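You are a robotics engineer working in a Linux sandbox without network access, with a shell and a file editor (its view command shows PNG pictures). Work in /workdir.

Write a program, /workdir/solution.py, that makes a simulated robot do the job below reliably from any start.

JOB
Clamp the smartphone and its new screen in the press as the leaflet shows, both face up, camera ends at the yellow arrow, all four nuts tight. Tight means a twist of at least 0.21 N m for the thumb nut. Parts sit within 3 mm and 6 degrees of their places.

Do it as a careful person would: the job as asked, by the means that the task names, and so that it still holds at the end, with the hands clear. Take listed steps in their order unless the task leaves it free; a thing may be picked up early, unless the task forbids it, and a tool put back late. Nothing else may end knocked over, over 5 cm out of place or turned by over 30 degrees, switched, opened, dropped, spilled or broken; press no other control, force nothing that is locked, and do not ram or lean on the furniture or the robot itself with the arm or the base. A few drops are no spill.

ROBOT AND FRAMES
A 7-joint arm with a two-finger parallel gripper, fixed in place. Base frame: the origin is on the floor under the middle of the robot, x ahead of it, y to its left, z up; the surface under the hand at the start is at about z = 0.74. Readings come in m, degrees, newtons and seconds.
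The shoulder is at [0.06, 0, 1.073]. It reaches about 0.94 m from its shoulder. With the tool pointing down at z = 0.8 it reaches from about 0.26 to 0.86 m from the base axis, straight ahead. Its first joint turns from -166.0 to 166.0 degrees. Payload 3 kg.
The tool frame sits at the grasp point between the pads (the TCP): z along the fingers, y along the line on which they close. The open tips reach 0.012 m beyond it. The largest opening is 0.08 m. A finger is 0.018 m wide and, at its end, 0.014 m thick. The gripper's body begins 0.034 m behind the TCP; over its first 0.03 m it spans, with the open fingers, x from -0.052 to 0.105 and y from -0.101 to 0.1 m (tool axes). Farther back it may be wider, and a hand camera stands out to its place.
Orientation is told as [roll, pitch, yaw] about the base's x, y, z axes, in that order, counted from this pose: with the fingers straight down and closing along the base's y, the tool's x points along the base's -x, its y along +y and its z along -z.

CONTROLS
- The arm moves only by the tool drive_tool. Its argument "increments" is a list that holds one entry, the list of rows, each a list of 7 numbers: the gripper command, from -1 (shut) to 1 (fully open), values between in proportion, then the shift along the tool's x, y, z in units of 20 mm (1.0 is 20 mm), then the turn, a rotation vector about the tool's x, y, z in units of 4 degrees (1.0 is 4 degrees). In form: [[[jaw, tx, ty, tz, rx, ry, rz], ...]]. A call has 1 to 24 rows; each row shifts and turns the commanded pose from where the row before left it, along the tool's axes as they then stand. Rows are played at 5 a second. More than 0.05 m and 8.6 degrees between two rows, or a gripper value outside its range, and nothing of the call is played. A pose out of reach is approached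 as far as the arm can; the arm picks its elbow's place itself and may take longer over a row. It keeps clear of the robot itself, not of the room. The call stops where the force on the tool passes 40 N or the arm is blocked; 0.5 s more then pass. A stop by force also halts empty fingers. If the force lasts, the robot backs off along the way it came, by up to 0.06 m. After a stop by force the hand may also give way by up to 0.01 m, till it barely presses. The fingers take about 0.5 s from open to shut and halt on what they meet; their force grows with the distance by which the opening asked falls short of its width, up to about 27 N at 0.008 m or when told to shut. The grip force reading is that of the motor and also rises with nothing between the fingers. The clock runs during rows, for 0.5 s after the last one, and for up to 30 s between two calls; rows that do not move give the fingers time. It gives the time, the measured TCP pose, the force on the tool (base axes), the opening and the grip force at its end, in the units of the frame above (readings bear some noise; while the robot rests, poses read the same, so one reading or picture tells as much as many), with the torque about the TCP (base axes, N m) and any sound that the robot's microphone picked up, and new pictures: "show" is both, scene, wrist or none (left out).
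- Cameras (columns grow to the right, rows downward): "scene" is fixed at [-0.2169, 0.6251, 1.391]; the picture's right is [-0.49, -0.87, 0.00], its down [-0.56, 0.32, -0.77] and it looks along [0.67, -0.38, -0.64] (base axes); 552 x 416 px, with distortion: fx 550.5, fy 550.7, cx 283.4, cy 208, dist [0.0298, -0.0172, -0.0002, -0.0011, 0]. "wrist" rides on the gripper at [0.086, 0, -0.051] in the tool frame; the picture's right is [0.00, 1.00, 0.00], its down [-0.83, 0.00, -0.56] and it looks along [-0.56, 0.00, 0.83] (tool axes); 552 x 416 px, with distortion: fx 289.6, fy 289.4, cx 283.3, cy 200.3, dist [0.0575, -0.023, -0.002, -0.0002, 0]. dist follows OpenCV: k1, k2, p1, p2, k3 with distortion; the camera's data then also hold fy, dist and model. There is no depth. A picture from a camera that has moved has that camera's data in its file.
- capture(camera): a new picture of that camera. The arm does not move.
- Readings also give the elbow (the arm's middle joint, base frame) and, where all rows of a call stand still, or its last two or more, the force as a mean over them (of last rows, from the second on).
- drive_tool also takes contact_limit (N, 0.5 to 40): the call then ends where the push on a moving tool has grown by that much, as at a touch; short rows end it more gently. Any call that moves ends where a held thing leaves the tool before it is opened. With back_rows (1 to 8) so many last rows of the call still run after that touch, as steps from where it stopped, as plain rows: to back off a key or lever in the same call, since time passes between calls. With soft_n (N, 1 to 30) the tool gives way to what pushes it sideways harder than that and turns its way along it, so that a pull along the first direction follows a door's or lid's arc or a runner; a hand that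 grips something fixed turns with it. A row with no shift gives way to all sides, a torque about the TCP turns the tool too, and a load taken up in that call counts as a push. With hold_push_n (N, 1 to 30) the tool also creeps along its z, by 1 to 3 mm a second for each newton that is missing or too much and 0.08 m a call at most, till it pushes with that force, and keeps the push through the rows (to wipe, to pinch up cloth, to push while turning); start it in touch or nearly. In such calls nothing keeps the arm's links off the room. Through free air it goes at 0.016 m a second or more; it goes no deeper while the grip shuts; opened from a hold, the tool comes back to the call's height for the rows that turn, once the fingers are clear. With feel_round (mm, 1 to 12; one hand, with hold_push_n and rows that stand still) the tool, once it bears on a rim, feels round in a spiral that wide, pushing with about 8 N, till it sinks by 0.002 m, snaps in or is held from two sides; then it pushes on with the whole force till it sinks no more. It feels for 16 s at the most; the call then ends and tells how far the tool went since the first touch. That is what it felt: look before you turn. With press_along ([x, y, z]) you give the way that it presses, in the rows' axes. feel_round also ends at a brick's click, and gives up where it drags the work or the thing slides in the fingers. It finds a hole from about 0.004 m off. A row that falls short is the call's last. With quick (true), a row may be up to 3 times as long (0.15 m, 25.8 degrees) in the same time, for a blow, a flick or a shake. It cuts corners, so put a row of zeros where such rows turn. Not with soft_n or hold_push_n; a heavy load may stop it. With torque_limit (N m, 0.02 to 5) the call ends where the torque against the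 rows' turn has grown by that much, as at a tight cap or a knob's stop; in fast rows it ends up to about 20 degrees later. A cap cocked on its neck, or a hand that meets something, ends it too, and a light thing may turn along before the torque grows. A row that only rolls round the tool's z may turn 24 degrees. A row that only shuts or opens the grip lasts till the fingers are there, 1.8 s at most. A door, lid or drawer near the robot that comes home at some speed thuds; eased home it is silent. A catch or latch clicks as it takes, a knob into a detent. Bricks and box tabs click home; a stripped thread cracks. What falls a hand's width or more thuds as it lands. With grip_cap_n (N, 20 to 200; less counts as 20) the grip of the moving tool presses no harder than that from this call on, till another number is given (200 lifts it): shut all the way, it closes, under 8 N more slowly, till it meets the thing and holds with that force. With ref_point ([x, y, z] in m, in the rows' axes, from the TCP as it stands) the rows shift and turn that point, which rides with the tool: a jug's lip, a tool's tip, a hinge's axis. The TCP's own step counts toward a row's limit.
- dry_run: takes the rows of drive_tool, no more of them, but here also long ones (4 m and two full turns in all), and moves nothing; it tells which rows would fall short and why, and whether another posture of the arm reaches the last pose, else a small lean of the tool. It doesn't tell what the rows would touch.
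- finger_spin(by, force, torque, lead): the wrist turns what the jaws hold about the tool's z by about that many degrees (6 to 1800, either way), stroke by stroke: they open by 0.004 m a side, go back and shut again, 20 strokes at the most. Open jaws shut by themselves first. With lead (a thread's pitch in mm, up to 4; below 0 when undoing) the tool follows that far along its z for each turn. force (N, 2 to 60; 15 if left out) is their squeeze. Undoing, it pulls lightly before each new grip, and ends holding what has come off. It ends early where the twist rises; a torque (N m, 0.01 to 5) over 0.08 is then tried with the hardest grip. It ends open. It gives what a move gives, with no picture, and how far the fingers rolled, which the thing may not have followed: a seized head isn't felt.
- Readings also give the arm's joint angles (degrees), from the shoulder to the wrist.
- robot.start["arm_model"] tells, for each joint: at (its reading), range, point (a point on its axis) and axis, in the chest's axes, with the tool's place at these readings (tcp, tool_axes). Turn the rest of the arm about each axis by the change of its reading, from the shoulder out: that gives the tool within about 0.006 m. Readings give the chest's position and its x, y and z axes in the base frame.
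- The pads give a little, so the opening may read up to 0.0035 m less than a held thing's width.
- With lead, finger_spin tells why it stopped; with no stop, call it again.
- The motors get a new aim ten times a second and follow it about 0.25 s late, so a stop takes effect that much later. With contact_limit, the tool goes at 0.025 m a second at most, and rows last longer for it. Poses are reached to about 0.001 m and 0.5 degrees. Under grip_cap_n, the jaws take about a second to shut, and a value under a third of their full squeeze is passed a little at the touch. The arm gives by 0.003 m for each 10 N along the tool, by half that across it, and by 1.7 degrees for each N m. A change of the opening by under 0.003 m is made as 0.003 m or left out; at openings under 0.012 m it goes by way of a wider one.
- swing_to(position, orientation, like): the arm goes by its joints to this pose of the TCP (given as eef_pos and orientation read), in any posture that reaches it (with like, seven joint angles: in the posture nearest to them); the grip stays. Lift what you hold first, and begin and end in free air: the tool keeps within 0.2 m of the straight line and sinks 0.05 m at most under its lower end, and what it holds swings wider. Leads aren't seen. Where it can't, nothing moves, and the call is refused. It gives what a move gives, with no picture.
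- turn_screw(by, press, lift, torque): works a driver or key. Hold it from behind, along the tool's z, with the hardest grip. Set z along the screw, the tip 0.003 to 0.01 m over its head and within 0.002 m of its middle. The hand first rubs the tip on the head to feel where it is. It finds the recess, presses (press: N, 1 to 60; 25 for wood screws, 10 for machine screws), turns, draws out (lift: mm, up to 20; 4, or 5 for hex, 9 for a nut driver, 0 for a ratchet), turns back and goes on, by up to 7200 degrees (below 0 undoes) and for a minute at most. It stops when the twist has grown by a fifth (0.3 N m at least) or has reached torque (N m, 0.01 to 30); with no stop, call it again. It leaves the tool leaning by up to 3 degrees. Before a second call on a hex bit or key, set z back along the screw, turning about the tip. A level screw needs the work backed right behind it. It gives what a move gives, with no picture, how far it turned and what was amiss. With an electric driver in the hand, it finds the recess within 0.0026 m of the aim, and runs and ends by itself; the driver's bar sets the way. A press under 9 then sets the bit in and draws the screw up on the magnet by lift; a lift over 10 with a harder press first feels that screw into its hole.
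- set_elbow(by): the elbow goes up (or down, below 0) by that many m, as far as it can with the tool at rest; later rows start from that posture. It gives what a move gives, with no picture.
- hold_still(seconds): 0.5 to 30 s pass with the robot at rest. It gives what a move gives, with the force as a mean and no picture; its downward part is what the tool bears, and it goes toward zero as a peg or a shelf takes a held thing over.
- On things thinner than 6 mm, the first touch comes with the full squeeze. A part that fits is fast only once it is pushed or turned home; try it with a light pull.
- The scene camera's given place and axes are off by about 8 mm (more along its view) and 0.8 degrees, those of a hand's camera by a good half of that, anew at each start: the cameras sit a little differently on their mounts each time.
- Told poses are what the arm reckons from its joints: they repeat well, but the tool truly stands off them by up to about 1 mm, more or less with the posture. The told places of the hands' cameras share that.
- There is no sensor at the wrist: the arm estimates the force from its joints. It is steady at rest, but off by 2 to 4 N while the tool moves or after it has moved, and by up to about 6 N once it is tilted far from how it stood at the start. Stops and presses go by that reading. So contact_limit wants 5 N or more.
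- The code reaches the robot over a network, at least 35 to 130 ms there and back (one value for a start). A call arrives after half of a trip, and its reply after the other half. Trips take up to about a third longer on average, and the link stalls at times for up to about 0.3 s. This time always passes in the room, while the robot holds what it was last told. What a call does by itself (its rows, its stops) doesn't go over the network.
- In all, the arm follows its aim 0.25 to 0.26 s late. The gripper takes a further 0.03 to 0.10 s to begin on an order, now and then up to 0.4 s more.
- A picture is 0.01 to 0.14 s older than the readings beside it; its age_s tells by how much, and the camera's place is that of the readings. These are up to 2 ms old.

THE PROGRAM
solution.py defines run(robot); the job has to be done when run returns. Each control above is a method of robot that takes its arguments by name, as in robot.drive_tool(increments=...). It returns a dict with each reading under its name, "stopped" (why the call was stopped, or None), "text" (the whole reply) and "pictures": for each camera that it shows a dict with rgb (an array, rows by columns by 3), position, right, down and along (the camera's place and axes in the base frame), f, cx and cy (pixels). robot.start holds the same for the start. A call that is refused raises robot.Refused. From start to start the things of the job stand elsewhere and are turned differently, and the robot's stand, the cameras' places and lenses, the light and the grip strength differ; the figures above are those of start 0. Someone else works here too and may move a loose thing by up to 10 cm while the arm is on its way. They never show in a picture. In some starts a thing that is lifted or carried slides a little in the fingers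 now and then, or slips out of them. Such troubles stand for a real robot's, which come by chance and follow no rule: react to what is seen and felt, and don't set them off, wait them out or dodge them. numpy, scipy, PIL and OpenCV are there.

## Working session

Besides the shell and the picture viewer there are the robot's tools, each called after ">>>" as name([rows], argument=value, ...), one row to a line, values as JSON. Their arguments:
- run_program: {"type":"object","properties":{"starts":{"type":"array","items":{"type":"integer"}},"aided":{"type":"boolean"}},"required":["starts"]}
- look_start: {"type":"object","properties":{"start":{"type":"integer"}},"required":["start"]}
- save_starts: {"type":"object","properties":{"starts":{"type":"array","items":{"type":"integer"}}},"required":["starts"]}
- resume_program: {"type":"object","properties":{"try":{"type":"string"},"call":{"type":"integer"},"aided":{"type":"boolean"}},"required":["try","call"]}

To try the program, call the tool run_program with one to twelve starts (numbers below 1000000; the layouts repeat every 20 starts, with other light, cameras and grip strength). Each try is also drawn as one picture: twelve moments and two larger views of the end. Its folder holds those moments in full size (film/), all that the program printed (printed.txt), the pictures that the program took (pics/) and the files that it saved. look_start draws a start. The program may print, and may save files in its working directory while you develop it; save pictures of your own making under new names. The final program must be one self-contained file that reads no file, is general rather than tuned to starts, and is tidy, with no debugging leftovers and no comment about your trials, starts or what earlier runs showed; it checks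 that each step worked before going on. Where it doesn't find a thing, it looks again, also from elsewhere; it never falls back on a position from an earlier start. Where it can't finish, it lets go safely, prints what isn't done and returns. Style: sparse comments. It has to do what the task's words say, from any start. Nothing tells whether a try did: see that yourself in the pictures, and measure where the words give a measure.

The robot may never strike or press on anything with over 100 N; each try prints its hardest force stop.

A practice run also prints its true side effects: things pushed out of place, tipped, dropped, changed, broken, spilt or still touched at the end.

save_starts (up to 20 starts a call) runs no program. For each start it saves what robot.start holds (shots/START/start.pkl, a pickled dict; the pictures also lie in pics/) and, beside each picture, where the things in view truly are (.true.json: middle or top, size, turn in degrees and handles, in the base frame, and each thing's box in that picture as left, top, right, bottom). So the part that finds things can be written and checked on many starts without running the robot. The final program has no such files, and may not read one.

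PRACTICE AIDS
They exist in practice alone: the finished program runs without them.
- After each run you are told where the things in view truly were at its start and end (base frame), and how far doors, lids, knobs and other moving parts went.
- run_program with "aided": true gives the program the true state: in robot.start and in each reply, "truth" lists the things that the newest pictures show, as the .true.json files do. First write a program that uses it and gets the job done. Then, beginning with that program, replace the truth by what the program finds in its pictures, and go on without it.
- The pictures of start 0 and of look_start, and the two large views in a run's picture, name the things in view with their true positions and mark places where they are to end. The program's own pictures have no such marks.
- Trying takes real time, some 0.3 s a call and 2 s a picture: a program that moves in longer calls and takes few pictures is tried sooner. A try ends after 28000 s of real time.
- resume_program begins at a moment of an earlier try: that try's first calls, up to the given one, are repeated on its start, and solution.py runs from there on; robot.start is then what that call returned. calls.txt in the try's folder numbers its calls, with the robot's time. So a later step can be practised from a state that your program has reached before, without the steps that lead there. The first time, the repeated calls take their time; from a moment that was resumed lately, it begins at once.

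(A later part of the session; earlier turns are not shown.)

View /workdir/v/a.png

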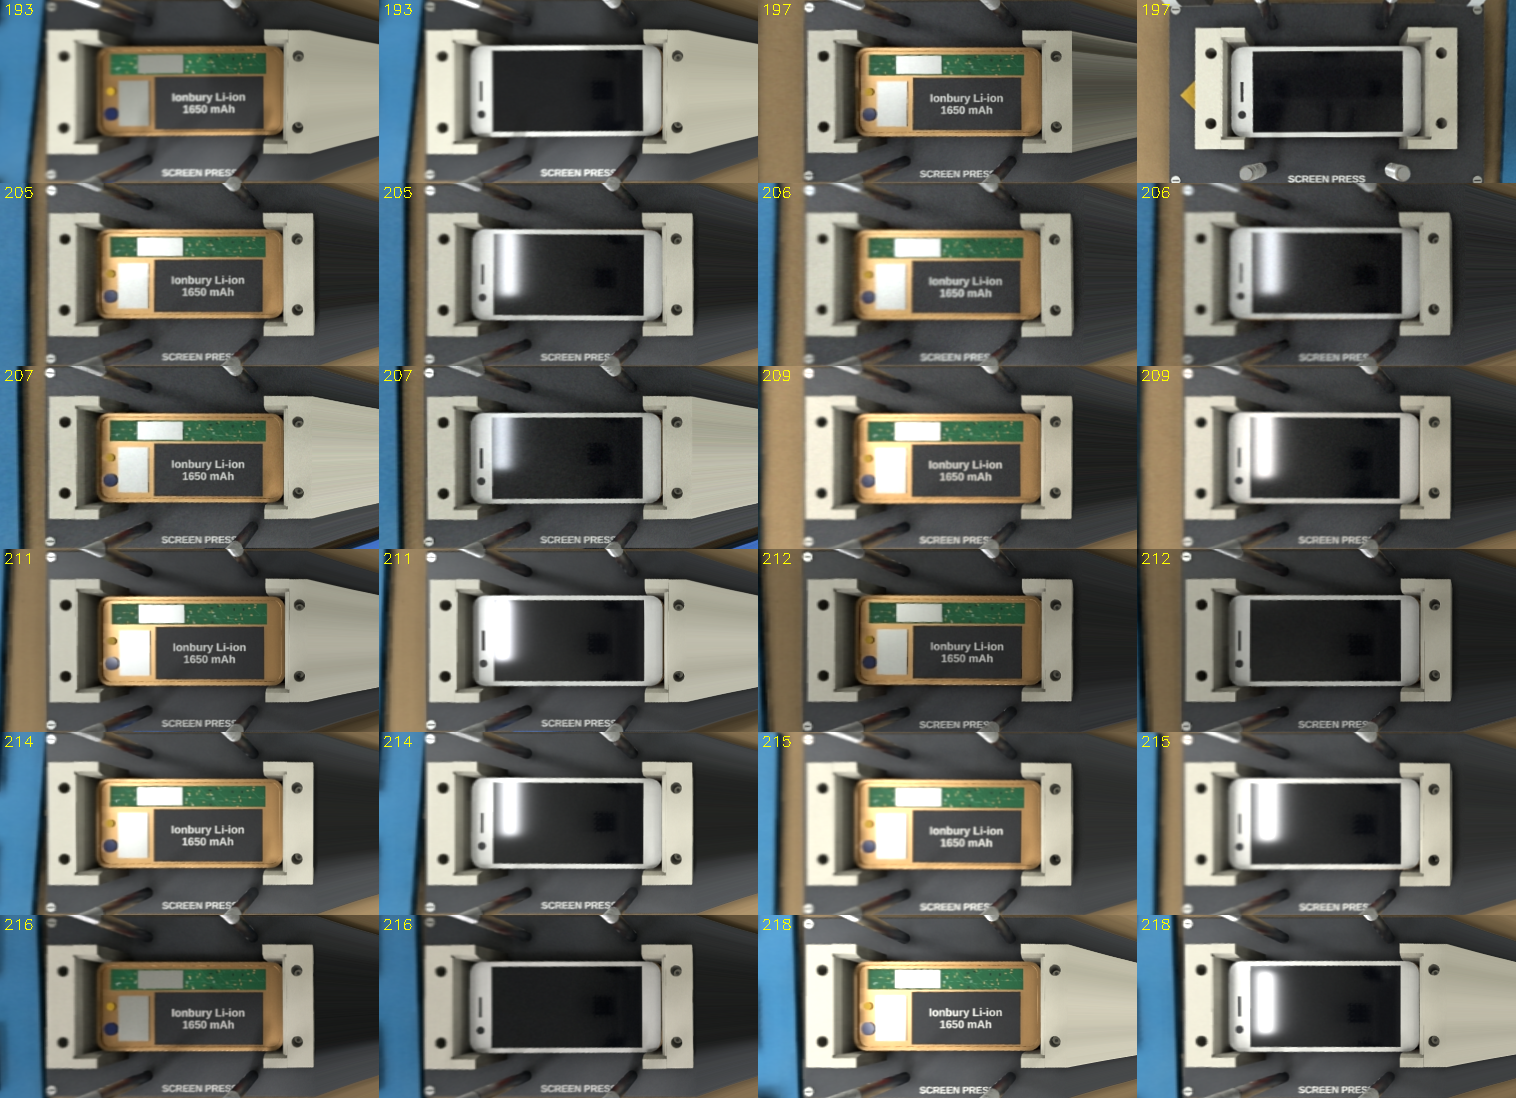

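```bash
cd /workdir && cmp solution.py final_v4.py && echo identical && python3 -c "import ast;ast.parse(open('solution.py').read());print('parses')" && wc -l solution.py && grep -nE "open\(|pickle|truth|imwrite|np\.load|np\.save" solution.py; echo done
```

```text
identical
parses
1836 solution.py
done
```

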